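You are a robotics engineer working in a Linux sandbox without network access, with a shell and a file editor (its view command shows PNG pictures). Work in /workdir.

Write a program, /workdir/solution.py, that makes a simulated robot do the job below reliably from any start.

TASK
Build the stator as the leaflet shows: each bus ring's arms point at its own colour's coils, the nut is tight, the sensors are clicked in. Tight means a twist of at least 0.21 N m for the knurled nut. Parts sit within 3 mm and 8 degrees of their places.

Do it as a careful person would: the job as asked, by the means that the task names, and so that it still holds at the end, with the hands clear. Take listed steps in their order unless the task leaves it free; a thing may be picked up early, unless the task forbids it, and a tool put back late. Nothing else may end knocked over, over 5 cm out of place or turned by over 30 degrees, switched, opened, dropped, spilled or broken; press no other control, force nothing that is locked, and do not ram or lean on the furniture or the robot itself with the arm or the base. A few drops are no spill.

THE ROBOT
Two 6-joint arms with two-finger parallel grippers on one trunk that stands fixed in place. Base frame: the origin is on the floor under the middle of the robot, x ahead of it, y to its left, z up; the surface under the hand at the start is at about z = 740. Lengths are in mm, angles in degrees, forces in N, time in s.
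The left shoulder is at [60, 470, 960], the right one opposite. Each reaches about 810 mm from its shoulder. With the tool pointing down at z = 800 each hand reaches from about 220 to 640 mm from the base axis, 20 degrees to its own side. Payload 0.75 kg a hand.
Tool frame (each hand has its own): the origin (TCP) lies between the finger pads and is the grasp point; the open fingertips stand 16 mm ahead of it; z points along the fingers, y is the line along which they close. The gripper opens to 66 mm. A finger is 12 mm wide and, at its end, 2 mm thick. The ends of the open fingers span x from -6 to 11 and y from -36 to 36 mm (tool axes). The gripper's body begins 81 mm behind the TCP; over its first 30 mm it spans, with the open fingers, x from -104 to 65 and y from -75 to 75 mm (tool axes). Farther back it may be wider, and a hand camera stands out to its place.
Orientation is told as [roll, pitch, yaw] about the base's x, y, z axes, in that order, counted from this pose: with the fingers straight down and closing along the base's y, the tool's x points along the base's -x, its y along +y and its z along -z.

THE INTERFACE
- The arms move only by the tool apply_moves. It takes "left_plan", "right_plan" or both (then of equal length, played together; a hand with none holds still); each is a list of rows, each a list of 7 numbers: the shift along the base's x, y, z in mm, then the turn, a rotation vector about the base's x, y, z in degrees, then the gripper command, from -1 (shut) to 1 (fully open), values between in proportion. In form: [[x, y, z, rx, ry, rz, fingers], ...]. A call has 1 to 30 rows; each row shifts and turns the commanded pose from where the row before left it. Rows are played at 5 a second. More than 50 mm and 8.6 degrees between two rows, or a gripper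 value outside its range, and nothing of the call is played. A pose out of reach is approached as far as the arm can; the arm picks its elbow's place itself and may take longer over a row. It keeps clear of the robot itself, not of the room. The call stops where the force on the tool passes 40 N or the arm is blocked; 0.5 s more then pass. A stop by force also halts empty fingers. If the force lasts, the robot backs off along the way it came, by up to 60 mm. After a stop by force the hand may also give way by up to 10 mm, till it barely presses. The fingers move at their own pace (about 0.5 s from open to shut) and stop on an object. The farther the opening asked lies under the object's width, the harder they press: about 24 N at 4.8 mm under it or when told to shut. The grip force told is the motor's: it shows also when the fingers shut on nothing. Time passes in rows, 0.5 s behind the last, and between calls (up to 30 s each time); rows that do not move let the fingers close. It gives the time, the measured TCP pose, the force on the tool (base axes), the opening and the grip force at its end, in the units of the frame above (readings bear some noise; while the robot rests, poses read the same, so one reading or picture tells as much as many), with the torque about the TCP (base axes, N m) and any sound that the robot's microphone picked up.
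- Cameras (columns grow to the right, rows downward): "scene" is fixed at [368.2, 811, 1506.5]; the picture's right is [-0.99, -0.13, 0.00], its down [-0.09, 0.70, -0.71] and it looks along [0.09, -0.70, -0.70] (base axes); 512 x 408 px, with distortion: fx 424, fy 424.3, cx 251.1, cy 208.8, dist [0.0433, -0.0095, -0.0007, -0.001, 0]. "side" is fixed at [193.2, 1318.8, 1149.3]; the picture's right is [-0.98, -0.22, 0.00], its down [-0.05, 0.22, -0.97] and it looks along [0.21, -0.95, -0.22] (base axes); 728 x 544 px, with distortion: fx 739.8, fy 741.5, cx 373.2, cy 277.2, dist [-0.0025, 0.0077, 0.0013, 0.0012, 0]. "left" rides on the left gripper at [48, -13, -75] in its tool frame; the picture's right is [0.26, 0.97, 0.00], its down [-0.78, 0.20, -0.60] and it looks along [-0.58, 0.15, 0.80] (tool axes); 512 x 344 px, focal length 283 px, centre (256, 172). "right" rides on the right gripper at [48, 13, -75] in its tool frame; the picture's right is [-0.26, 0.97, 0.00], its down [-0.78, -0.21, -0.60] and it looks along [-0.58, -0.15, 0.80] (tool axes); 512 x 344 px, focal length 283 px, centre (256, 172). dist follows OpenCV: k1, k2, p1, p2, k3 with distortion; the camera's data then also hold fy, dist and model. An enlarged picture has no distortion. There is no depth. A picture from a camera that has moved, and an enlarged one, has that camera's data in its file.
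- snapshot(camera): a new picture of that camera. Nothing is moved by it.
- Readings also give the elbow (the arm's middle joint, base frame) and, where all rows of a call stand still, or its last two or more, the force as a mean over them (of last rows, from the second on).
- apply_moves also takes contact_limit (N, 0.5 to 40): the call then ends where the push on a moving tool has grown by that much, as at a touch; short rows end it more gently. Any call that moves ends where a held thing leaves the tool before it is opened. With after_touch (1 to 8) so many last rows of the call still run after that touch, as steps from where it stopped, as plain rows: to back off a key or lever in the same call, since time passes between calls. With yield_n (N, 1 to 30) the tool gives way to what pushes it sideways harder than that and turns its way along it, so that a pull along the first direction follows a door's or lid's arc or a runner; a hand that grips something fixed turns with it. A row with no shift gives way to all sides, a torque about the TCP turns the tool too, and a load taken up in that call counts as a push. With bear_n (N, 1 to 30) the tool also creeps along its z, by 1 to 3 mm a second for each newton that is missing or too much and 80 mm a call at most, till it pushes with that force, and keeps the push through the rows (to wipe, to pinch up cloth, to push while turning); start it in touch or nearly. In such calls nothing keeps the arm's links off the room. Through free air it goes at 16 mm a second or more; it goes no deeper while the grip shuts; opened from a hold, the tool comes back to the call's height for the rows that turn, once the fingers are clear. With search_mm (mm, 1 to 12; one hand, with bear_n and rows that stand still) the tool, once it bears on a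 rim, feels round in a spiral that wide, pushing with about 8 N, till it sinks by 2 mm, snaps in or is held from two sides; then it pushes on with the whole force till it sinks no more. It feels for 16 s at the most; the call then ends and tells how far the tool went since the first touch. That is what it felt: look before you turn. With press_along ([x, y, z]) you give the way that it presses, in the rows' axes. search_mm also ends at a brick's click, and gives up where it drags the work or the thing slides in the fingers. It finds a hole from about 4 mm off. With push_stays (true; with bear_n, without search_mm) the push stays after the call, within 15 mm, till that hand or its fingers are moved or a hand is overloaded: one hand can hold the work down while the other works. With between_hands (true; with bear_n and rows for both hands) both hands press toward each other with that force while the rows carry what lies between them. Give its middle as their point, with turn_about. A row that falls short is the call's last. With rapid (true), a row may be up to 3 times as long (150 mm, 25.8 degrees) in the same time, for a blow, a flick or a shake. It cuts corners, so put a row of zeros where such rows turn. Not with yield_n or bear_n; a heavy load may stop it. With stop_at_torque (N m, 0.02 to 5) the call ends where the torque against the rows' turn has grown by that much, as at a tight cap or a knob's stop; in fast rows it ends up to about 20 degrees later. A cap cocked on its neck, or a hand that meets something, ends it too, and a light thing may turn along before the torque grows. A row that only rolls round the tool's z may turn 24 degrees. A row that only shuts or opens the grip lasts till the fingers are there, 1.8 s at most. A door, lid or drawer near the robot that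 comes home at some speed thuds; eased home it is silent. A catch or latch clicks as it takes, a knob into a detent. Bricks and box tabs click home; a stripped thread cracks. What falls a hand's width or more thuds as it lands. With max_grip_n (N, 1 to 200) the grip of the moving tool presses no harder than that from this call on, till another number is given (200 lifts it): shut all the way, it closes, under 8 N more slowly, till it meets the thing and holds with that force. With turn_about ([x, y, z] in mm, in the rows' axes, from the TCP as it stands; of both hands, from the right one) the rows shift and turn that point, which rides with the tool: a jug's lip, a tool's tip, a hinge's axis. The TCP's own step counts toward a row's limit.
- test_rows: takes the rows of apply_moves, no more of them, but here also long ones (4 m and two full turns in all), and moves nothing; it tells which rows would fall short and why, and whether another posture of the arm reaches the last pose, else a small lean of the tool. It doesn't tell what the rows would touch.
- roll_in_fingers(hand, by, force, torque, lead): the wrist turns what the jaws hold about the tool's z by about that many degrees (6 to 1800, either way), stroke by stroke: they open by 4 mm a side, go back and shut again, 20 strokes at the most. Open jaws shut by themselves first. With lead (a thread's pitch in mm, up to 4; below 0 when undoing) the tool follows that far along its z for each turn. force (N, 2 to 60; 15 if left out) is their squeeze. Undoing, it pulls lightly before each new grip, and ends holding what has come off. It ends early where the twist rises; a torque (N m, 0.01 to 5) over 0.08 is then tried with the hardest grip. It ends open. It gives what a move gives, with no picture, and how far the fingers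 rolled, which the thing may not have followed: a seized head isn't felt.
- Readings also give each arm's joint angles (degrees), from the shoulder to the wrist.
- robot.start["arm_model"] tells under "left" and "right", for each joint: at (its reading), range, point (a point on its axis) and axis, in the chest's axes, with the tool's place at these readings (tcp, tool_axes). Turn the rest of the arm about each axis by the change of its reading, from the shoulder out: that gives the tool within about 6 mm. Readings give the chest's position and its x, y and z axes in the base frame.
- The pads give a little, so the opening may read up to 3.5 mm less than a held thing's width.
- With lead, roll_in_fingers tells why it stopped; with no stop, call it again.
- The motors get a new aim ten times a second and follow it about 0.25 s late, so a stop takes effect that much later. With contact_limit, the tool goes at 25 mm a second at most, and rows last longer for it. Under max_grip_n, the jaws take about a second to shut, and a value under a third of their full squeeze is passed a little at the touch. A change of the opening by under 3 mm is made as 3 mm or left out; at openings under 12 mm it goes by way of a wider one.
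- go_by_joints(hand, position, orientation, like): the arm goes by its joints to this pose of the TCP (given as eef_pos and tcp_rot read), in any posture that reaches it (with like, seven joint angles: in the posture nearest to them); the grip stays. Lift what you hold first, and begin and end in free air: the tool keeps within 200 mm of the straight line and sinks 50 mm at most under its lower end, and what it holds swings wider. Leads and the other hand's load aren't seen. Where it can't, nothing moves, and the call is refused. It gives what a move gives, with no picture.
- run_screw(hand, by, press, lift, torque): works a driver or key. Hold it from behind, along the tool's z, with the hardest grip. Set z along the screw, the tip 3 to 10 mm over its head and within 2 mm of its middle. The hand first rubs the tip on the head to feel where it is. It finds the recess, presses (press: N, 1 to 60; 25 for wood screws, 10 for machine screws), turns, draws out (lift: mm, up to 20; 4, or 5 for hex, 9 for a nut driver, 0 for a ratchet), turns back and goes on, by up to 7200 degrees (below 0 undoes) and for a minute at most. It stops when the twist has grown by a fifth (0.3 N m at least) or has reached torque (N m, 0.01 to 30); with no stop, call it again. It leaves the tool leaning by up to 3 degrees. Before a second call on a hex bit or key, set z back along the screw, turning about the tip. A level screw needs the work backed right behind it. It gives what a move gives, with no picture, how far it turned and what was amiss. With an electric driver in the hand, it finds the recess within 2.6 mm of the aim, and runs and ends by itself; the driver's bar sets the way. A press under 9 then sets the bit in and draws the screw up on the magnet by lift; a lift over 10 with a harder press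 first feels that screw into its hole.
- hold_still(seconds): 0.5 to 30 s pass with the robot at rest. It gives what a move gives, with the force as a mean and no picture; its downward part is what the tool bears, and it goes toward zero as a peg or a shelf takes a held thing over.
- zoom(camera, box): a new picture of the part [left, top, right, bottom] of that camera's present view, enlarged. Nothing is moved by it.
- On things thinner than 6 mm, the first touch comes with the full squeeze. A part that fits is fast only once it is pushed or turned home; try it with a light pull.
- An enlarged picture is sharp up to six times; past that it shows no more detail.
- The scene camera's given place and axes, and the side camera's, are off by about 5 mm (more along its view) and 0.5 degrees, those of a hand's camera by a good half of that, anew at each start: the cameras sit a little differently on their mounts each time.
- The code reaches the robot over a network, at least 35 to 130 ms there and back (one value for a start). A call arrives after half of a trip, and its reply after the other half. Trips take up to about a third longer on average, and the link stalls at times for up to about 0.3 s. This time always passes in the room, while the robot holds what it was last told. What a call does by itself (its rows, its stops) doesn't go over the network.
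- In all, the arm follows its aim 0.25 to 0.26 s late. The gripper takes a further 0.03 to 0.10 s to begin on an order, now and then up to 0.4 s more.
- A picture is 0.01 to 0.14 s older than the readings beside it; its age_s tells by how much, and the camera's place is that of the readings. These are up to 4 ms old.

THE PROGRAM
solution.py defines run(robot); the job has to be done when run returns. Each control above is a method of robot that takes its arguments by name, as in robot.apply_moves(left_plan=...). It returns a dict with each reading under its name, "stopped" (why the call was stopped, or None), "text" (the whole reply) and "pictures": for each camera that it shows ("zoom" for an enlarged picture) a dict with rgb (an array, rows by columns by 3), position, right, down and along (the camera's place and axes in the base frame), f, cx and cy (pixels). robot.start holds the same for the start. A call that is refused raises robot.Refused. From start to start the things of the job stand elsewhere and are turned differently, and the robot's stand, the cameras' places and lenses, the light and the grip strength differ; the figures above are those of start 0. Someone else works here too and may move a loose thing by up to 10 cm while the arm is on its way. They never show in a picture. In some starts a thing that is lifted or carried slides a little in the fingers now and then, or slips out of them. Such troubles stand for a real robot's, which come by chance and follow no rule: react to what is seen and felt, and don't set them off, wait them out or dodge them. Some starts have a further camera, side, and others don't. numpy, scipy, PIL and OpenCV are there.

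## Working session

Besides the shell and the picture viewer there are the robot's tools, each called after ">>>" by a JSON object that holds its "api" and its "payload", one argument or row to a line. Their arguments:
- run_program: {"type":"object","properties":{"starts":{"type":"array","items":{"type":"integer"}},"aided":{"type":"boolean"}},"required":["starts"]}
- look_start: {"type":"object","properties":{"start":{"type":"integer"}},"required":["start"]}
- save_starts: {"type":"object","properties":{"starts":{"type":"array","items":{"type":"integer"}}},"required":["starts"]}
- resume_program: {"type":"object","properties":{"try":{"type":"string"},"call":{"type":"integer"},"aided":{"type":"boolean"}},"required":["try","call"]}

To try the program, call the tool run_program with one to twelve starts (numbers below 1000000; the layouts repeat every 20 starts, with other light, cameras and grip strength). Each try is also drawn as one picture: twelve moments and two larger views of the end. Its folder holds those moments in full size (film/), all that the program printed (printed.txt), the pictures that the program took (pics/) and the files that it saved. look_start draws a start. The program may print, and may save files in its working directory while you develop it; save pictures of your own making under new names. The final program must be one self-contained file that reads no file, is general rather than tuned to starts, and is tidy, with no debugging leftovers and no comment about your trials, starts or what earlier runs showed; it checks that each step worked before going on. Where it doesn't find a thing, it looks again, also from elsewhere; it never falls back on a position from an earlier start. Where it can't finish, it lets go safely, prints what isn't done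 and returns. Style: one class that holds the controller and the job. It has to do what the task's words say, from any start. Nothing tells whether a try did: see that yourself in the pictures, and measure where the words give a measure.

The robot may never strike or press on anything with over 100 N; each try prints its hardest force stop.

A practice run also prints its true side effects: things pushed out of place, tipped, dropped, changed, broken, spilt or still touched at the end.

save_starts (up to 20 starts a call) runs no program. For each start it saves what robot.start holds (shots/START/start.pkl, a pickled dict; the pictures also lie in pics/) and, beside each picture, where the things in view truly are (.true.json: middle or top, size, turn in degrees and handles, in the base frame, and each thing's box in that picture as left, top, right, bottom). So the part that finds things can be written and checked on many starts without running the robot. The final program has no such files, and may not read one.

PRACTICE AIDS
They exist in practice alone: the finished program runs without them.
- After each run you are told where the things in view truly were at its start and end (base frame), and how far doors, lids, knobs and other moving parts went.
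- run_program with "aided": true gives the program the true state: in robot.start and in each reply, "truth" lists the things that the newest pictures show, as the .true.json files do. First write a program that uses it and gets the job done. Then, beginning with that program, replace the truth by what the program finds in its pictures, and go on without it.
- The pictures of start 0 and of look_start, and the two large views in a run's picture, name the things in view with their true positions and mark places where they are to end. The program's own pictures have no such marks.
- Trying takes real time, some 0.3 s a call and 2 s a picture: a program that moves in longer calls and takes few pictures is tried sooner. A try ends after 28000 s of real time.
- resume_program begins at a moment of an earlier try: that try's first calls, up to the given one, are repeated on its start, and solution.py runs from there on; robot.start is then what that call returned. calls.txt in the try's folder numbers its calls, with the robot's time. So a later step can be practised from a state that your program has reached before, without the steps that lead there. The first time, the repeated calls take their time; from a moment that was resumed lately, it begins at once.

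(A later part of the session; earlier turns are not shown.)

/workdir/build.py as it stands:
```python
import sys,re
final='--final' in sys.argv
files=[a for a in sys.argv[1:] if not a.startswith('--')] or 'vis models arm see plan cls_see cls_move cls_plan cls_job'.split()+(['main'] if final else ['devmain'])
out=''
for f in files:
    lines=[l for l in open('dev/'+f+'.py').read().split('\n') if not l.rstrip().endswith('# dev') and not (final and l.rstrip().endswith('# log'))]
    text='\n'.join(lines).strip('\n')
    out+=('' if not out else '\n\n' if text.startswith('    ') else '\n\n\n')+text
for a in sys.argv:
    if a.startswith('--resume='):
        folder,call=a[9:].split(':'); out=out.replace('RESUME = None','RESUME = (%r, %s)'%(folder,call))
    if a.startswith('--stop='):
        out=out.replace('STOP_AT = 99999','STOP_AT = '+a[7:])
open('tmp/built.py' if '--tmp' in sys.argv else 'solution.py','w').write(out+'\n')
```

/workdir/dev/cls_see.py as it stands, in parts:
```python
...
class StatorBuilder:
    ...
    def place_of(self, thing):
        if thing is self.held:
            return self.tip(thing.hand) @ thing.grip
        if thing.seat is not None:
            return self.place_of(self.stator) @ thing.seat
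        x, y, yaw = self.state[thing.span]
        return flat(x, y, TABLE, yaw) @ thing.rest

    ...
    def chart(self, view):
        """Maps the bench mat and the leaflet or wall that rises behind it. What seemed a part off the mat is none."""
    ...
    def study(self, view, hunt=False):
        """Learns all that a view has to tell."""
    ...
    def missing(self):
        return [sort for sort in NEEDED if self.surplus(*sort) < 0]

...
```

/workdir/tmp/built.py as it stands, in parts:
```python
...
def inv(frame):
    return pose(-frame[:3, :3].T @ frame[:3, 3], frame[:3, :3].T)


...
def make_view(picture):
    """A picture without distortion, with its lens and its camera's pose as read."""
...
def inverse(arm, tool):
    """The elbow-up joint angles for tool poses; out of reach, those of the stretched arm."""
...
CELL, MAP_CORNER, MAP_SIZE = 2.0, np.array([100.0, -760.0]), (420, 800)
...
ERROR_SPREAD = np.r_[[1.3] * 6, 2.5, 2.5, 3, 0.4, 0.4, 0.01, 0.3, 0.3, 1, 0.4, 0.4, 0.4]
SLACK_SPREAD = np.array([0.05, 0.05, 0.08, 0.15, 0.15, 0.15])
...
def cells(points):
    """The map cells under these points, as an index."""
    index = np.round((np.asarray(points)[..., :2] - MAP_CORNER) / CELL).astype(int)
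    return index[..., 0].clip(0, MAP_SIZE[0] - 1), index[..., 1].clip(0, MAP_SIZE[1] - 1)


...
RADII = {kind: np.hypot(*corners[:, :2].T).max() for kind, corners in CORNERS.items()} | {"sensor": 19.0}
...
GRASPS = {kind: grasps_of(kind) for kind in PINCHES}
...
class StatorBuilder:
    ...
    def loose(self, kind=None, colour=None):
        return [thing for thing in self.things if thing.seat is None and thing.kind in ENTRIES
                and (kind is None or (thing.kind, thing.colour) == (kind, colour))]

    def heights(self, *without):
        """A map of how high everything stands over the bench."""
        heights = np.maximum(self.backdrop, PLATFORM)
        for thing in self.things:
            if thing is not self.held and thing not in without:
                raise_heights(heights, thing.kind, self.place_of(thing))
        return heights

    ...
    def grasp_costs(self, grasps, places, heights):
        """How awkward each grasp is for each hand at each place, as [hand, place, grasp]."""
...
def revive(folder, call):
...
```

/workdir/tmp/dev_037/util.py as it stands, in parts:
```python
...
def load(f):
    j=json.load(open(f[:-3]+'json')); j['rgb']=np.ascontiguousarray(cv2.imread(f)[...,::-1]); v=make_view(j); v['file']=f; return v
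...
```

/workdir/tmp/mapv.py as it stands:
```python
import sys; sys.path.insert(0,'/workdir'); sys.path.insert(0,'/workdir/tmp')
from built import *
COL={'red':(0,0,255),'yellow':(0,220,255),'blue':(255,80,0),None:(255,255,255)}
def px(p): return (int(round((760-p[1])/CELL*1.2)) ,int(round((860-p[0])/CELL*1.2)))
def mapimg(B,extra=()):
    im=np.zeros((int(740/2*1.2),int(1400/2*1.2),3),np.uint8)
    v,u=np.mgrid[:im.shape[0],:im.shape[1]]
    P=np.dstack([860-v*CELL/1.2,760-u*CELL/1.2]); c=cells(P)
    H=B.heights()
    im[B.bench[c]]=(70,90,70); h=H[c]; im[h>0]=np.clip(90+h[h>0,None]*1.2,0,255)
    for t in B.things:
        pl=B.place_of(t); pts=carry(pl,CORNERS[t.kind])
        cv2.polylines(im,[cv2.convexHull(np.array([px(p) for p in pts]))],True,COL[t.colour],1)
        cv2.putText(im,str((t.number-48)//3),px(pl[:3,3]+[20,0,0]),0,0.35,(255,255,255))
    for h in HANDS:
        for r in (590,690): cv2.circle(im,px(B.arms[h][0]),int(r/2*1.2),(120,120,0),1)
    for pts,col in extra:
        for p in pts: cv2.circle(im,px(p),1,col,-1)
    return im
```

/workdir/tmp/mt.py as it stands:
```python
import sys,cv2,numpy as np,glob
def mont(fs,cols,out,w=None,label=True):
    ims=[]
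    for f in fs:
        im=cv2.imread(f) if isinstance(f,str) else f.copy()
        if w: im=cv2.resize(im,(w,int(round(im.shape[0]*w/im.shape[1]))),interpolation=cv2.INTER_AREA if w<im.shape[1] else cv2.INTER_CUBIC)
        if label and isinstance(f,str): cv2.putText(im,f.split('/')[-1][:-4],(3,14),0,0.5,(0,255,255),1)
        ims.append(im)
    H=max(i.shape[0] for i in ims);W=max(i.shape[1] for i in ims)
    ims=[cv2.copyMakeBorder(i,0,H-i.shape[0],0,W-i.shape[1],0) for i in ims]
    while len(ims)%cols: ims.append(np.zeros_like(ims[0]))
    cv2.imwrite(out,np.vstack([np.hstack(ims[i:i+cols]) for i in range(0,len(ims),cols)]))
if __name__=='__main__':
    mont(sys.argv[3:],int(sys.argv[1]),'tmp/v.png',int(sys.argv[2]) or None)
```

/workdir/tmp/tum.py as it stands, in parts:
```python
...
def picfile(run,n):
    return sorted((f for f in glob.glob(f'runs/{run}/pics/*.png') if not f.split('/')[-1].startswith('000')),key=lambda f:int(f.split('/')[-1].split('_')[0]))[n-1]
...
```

```bash
cd /workdir && for d in runs/*_start39 runs/*_start59 runs/*_start99 runs/*_start119 runs/*_start139 runs/042_start219; do echo $d; grep -E "HOP washer|no way" $d/out.txt | cut -c1-170; done; grep -h "HOP washer" runs/03[5-9]*/out.txt | awk '{for(i=1;i<=NF;i++) if($i=="cost") print $(i+1)}' | sort -n | tail -20 | tr '\n' ' '; cat tmp/resurvey.py; cat tmp/tum.py | head -40
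```

```text
runs/024_start39
 640.2 HOP washer#10 [665. 133. 740.] left cost 2.89 grasp 22 48 tilt 50 -> (array([580., 240., 740.]), 'up 1.0')
 658.1 HOP washer#10 [581. 240. 740.] left cost 0.00 grasp 5 48 tilt 0 -> ('seat', array([ 0.,  0., 70.]))
runs/029_start59
 687.7 HOP washer#10 [667. 134. 740.] left cost 2.89 grasp 22 48 62 tilt 50 -> (array([580., 240., 740.]), 'up 1.0')
 705.9 HOP washer#10 [582. 241. 740.] left cost 0.00 grasp 5 48 62 tilt 0 -> ('seat', array([ 0.,  0., 70.]))
runs/032_start99
 677.8 HOP washer#10 [666. 132. 740.] left cost 2.33 grasp 67 48 62 tilt 40 -> (array([400.,  20., 740.]), 'up 1.0')
 698.9 HOP washer#10 [401.  19. 740.] left cost 0.00 grasp 5 48 62 tilt 0 -> ('seat', array([ 0.,  0., 70.]))
runs/037_start119
 666.0 HOP washer#10 [667. 133. 740.] left cost 2.53 grasp 67 48 62 tilt 40 -> (array([380.,  20., 740.]), 'up 1.0')
 686.1 HOP washer#10 [379.  18. 740.] left cost 0.00 grasp 5 48 62 tilt 0 -> ('seat', array([ 0.,  0., 70.]))
runs/039_start139
 733.5 HOP washer#10 [665. 132. 740.] left cost 2.50 grasp 67 48 62 tilt 40 -> (array([400.,  20., 740.]), 'up 1.0')
 758.5 HOP washer#10 [399.  21. 740.] left cost 0.00 grasp 5 48 62 tilt 0 -> ('seat', array([ 0.,  0., 70.]))
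runs/042_start219
 720.0 HOP washer#10 [665. 132. 740.] left cost 2.53 grasp 67 48 62 tilt 40 -> (array([380.,  20., 740.]), 'up 1.0')
 744.4 HOP washer#10 [379.  18. 740.] left cost 0.00 grasp 5 48 62 tilt 0 -> ('seat', array([ 0.,  0., 70.]))
1.48 1.56 1.57 1.60 1.60 1.68 1.68 1.69 1.69 1.70 1.78 1.82 1.88 1.95 2.13 2.14 2.50 2.53 2.53 2.66 from tum import *
import sys,io,contextlib
def one(run):
    D=pickle.load(open(f'runs/{run}/log.pkl','rb')); B=revive(run,min(D['moments'])); old=[(t.kind,t.colour,B.place_of(t)) for t in B.things]
    n0=B.pics; B.things=[];B.stator=None;B.state=np.zeros(48);B.covariance=np.diag(np.tile(np.r_[ERROR_SPREAD, SLACK_SPREAD], 2) ** 2)
    B.mat_votes, B.pale_votes = np.zeros(MAP_SIZE), np.zeros(MAP_SIZE); B.backdrop=np.zeros(MAP_SIZE,np.float32); B.bench=np.zeros(MAP_SIZE,bool); B.reply={'clock':0}
    t0=time.time(); out=io.StringIO()
    with contextlib.redirect_stdout(out):
      for e in [e for e in D['log'] if e['what']=='view' and e['n']<=n0]:
        f=picfile(run,e['n']); j=json.load(open(f[:-3]+'json')); j['rgb']=np.ascontiguousarray(cv2.imread(f)[...,::-1]); v=make_view(j); h=e['hand']
        v.update(hand=h,opening=e['opening'],seen=[],n=e['n'],joints=inverse(B.arms[h],v['pose']@inv(B.told[h])))
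        B.chart(B.study(v,hunt=e['n']>8))
        if e['n']>=8 and not B.missing(): break
    new=[(t.kind,t.colour,B.place_of(t),t.match) for t in B.things]
    d=lambda k,c,p,L:min([apart(k,p,x[2]) for x in L if x[:2]==(k,c)],default=99)
    print(run,'views',e['n'],'/',n0,'missing',B.missing(),'%.0fs'%(time.time()-t0),'| new:',[(k,c,p[:3,3].round().tolist(),round(m,2),round(d(k,c,p,old))) for k,c,p,m in new if d(k,c,p,old)>5],'| gone:',[(k,c,p[:3,3].round().tolist()) for k,c,p in old if d(k,c,p,new)>5],flush=True)
    open('tmp/rs_'+run+'.txt','w').write(out.getvalue())
for r in sys.argv[1:]: one(r)
from mapv import *
import glob,json,time
from mt import mont
def picfile(run,n):
    return sorted((f for f in glob.glob(f'runs/{run}/pics/*.png') if not f.split('/')[-1].startswith('000')),key=lambda f:int(f.split('/')[-1].split('_')[0]))[n-1]
def getview(run,n,D=None):
    D=D or pickle.load(open(f'runs/{run}/log.pkl','rb'))
    e=[e for e in D['log'] if e['what']=='view' and e['n']==n][0]
    B=revive(run,min(D['moments']))
    f=picfile(run,n); j=json.load(open(f[:-3]+'json')); j['rgb']=np.ascontiguousarray(cv2.imread(f)[...,::-1]); v=make_view(j)
    v.update(hand=e['hand'],opening=e['opening'],seen=[],n=n,joints=B.joints[e['hand']])
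    for hull in finger_hulls(v['opening']): v['free'][silhouette(v,carry(inv(e['mount']),hull),4)]=0
    v['paint']=paint(v,e['mat']); B.camera=lambda view,errors=None:e['camera']; B.reply={'clock':0}
    B.things=[];B.held=None
    for k,c,p,seen,seat,held in e['things']:
        if held: continue
        t=B.add_thing(k,c,p,None)
        if k=='stator': B.stator=t
        if seat: t.seat=inv(B.place_of(B.stator))@p
    return B,v
def show(B,v,kind,places,k=4,half=55):
    cam=B.camera(v); c=project(v,carry(inv(cam)@places[0],MIDDLES[kind]))
    half=int(np.clip(42*v['f']/np.linalg.norm(places[0][:3,3]-cam[:3,3]),20,120)); k=150/half
    M=np.array([[k,0,150-k*c[0]],[0,k,150-k*c[1]]]); im=cv2.warpAffine(np.clip(v['rgb'][...,::-1]*1.3,0,255).astype(np.uint8),M,(300,300),flags=cv2.INTER_CUBIC)
    for pl in places:
        fr=inv(cam)@pl; p,a=edge_points(v,SHAPES[kind],fr,spacing=1.5)
        for u in project(v,carry(fr,p)): cv2.circle(im,tuple(np.round(M@np.r_[u,1]).astype(int).tolist()),0,(0,255,0),-1)
    return im
if __name__=='__main__':
    ims=[]
    for run,n,kind,spot in [('024_start38',48,'coil',(396,609)),('024_start38',50,'coil',(394,608)),('024_start38',109,'coil',(396,611)),('024_start38',110,'coil',(398,617)),
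                       ('024_start33',101,'sensor',(550,-184)),('024_start33',102,'sensor',(548,-183)),('024_start33',101,'sensor',(561,-53)),('024_start33',90,'sensor',(637,-112))]:
        B,v=getview(run,n); spot=np.r_[spot,750.]
        t0=time.time(); a=B.best_pose(v,kind,spot,RESTS[kind]); b=B.tumbled_pose(v,kind,spot)
        print(run,n,'usual %.2f tumbled %.2f'%(a[0],b[0]),b[1],carry(b[2],MIDDLES[kind]),'up',b[2][2,:3].round(2).tolist(),'low %.1f'%(carry(b[2],CORNERS[kind])[:,2].min()-TABLE),'%.1fs'%(time.time()-t0))
        ims.append(show(B,v,kind,[b[2]]))
    mont(ims,4,'tmp/v.png')
```

```bash
cd /workdir && python3 build.py --tmp && cat tmp/mapv.py | head -30 && cat > tmp/r219.py <<'EOF'
from tum import *
import sys,io,contextlib
def replay(run,base,ns,B=None,hunt_from=9):
    if B is None:
        D=pickle.load(open(f'runs/{base}/log.pkl','rb')); B=revive(base,min(D['moments']))
        B.things=[];B.stator=None;B.state=np.zeros(48);B.covariance=np.diag(np.tile(np.r_[ERROR_SPREAD, SLACK_SPREAD], 2) ** 2)
        B.mat_votes, B.pale_votes = np.zeros(MAP_SIZE), np.zeros(MAP_SIZE); B.backdrop=np.zeros(MAP_SIZE,np.float32); B.bench=np.zeros(MAP_SIZE,bool); B.reply={'clock':0}
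    out=io.StringIO()
    with contextlib.redirect_stdout(out):
      for n in ns:
        f=picfile(run,n); j=json.load(open(f[:-3]+'json')); j['rgb']=np.ascontiguousarray(cv2.imread(f)[...,::-1]); v=make_view(j); h='left' if 'left' in f else 'right'
        v.update(hand=h,opening=65.9,seen=[],n=n,joints=inverse(B.arms[h],v['pose']@inv(B.told[h])))
        B.chart(B.study(v,hunt=n>=hunt_from))
    return B
def draw(B):
    im=np.dstack([B.backdrop.clip(0,120)*2,(B.mat_votes>0.7)*120,(B.pale_votes>3*B.mat_votes+0.5)*200]).astype(np.uint8)
    for t in B.things:
        c=cells(B.place_of(t)[:3,3]); cv2.circle(im,(int(c[1]),int(c[0])),int(RADII[t.kind]/2),(255,255,255),1)
    return cv2.resize(im[200:380,280:560][::-1,::-1],None,fx=2.5,fy=2.5,interpolation=cv2.INTER_NEAREST)
if __name__=='__main__':
    ims=[]
    for run in ('041_start219','042_start219'):
        print([f.split('/')[-1] for f in sorted(glob.glob(f'runs/{run}/pics/*.png'))][:16])
        B=replay(run,'042_start219',range(1,9)); print(B.missing())
        w=B.loose('washer',None)
        for t in w:
            c=B.grasp_costs(GRASPS['washer'],B.place_of(t)[None],B.heights(t))[:,0]
            print(run,B.place_of(t)[:3,3],t.match,np.sort(c.ravel())[:8],np.isfinite(c).sum())
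        ims.append(draw(B))
    cv2.imwrite('tmp/v.png',np.hstack(ims))
EOF
python3 tmp/r219.py
```

```text
import sys; sys.path.insert(0,'/workdir'); sys.path.insert(0,'/workdir/tmp')
from built import *
COL={'red':(0,0,255),'yellow':(0,220,255),'blue':(255,80,0),None:(255,255,255)}
def px(p): return (int(round((760-p[1])/CELL*1.2)) ,int(round((860-p[0])/CELL*1.2)))
def mapimg(B,extra=()):
    im=np.zeros((int(740/2*1.2),int(1400/2*1.2),3),np.uint8)
    v,u=np.mgrid[:im.shape[0],:im.shape[1]]
    P=np.dstack([860-v*CELL/1.2,760-u*CELL/1.2]); c=cells(P)
    H=B.heights()
    im[B.bench[c]]=(70,90,70); h=H[c]; im[h>0]=np.clip(90+h[h>0,None]*1.2,0,255)
    for t in B.things:
        pl=B.place_of(t); pts=carry(pl,CORNERS[t.kind])
        cv2.polylines(im,[cv2.convexHull(np.array([px(p) for p in pts]))],True,COL[t.colour],1)
        cv2.putText(im,str((t.number-48)//3),px(pl[:3,3]+[20,0,0]),0,0.35,(255,255,255))
    for h in HANDS:
        for r in (590,690): cv2.circle(im,px(B.arms[h][0]),int(r/2*1.2),(120,120,0),1)
    for pts,col in extra:
        for p in pts: cv2.circle(im,px(p),1,col,-1)
    return im
['000_left.png', '000_right.png', '000_scene.png', '000_side.png', '005_left.png', '007_left.png', '010_left.png', '012_left.png', '017_right.png', '019_right.png', '022_right.png', '025_right.png', '030_left.png', '033_left.png', '035_left.png', '038_left.png']
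[('coil', 'blue'), ('ring', 'yellow')]
041_start219 [665.5 134.2 740. ] 0.7998008309011635 [1.1 1.8 2.2 inf inf inf inf inf] 3
['000_left.png', '000_right.png', '000_scene.png', '000_side.png', '005_left.png', '007_left.png', '010_left.png', '012_left.png', '017_right.png', '019_right.png', '022_right.png', '024_right.png', '029_left.png', '032_left.png', '039_left.png', '048_left.png']
[('coil', 'blue'), ('ring', 'yellow')]
042_start219 [665.6 134.1 740. ] 0.8038596933520336 [1.2 1.9 inf inf inf inf inf inf] 2
```

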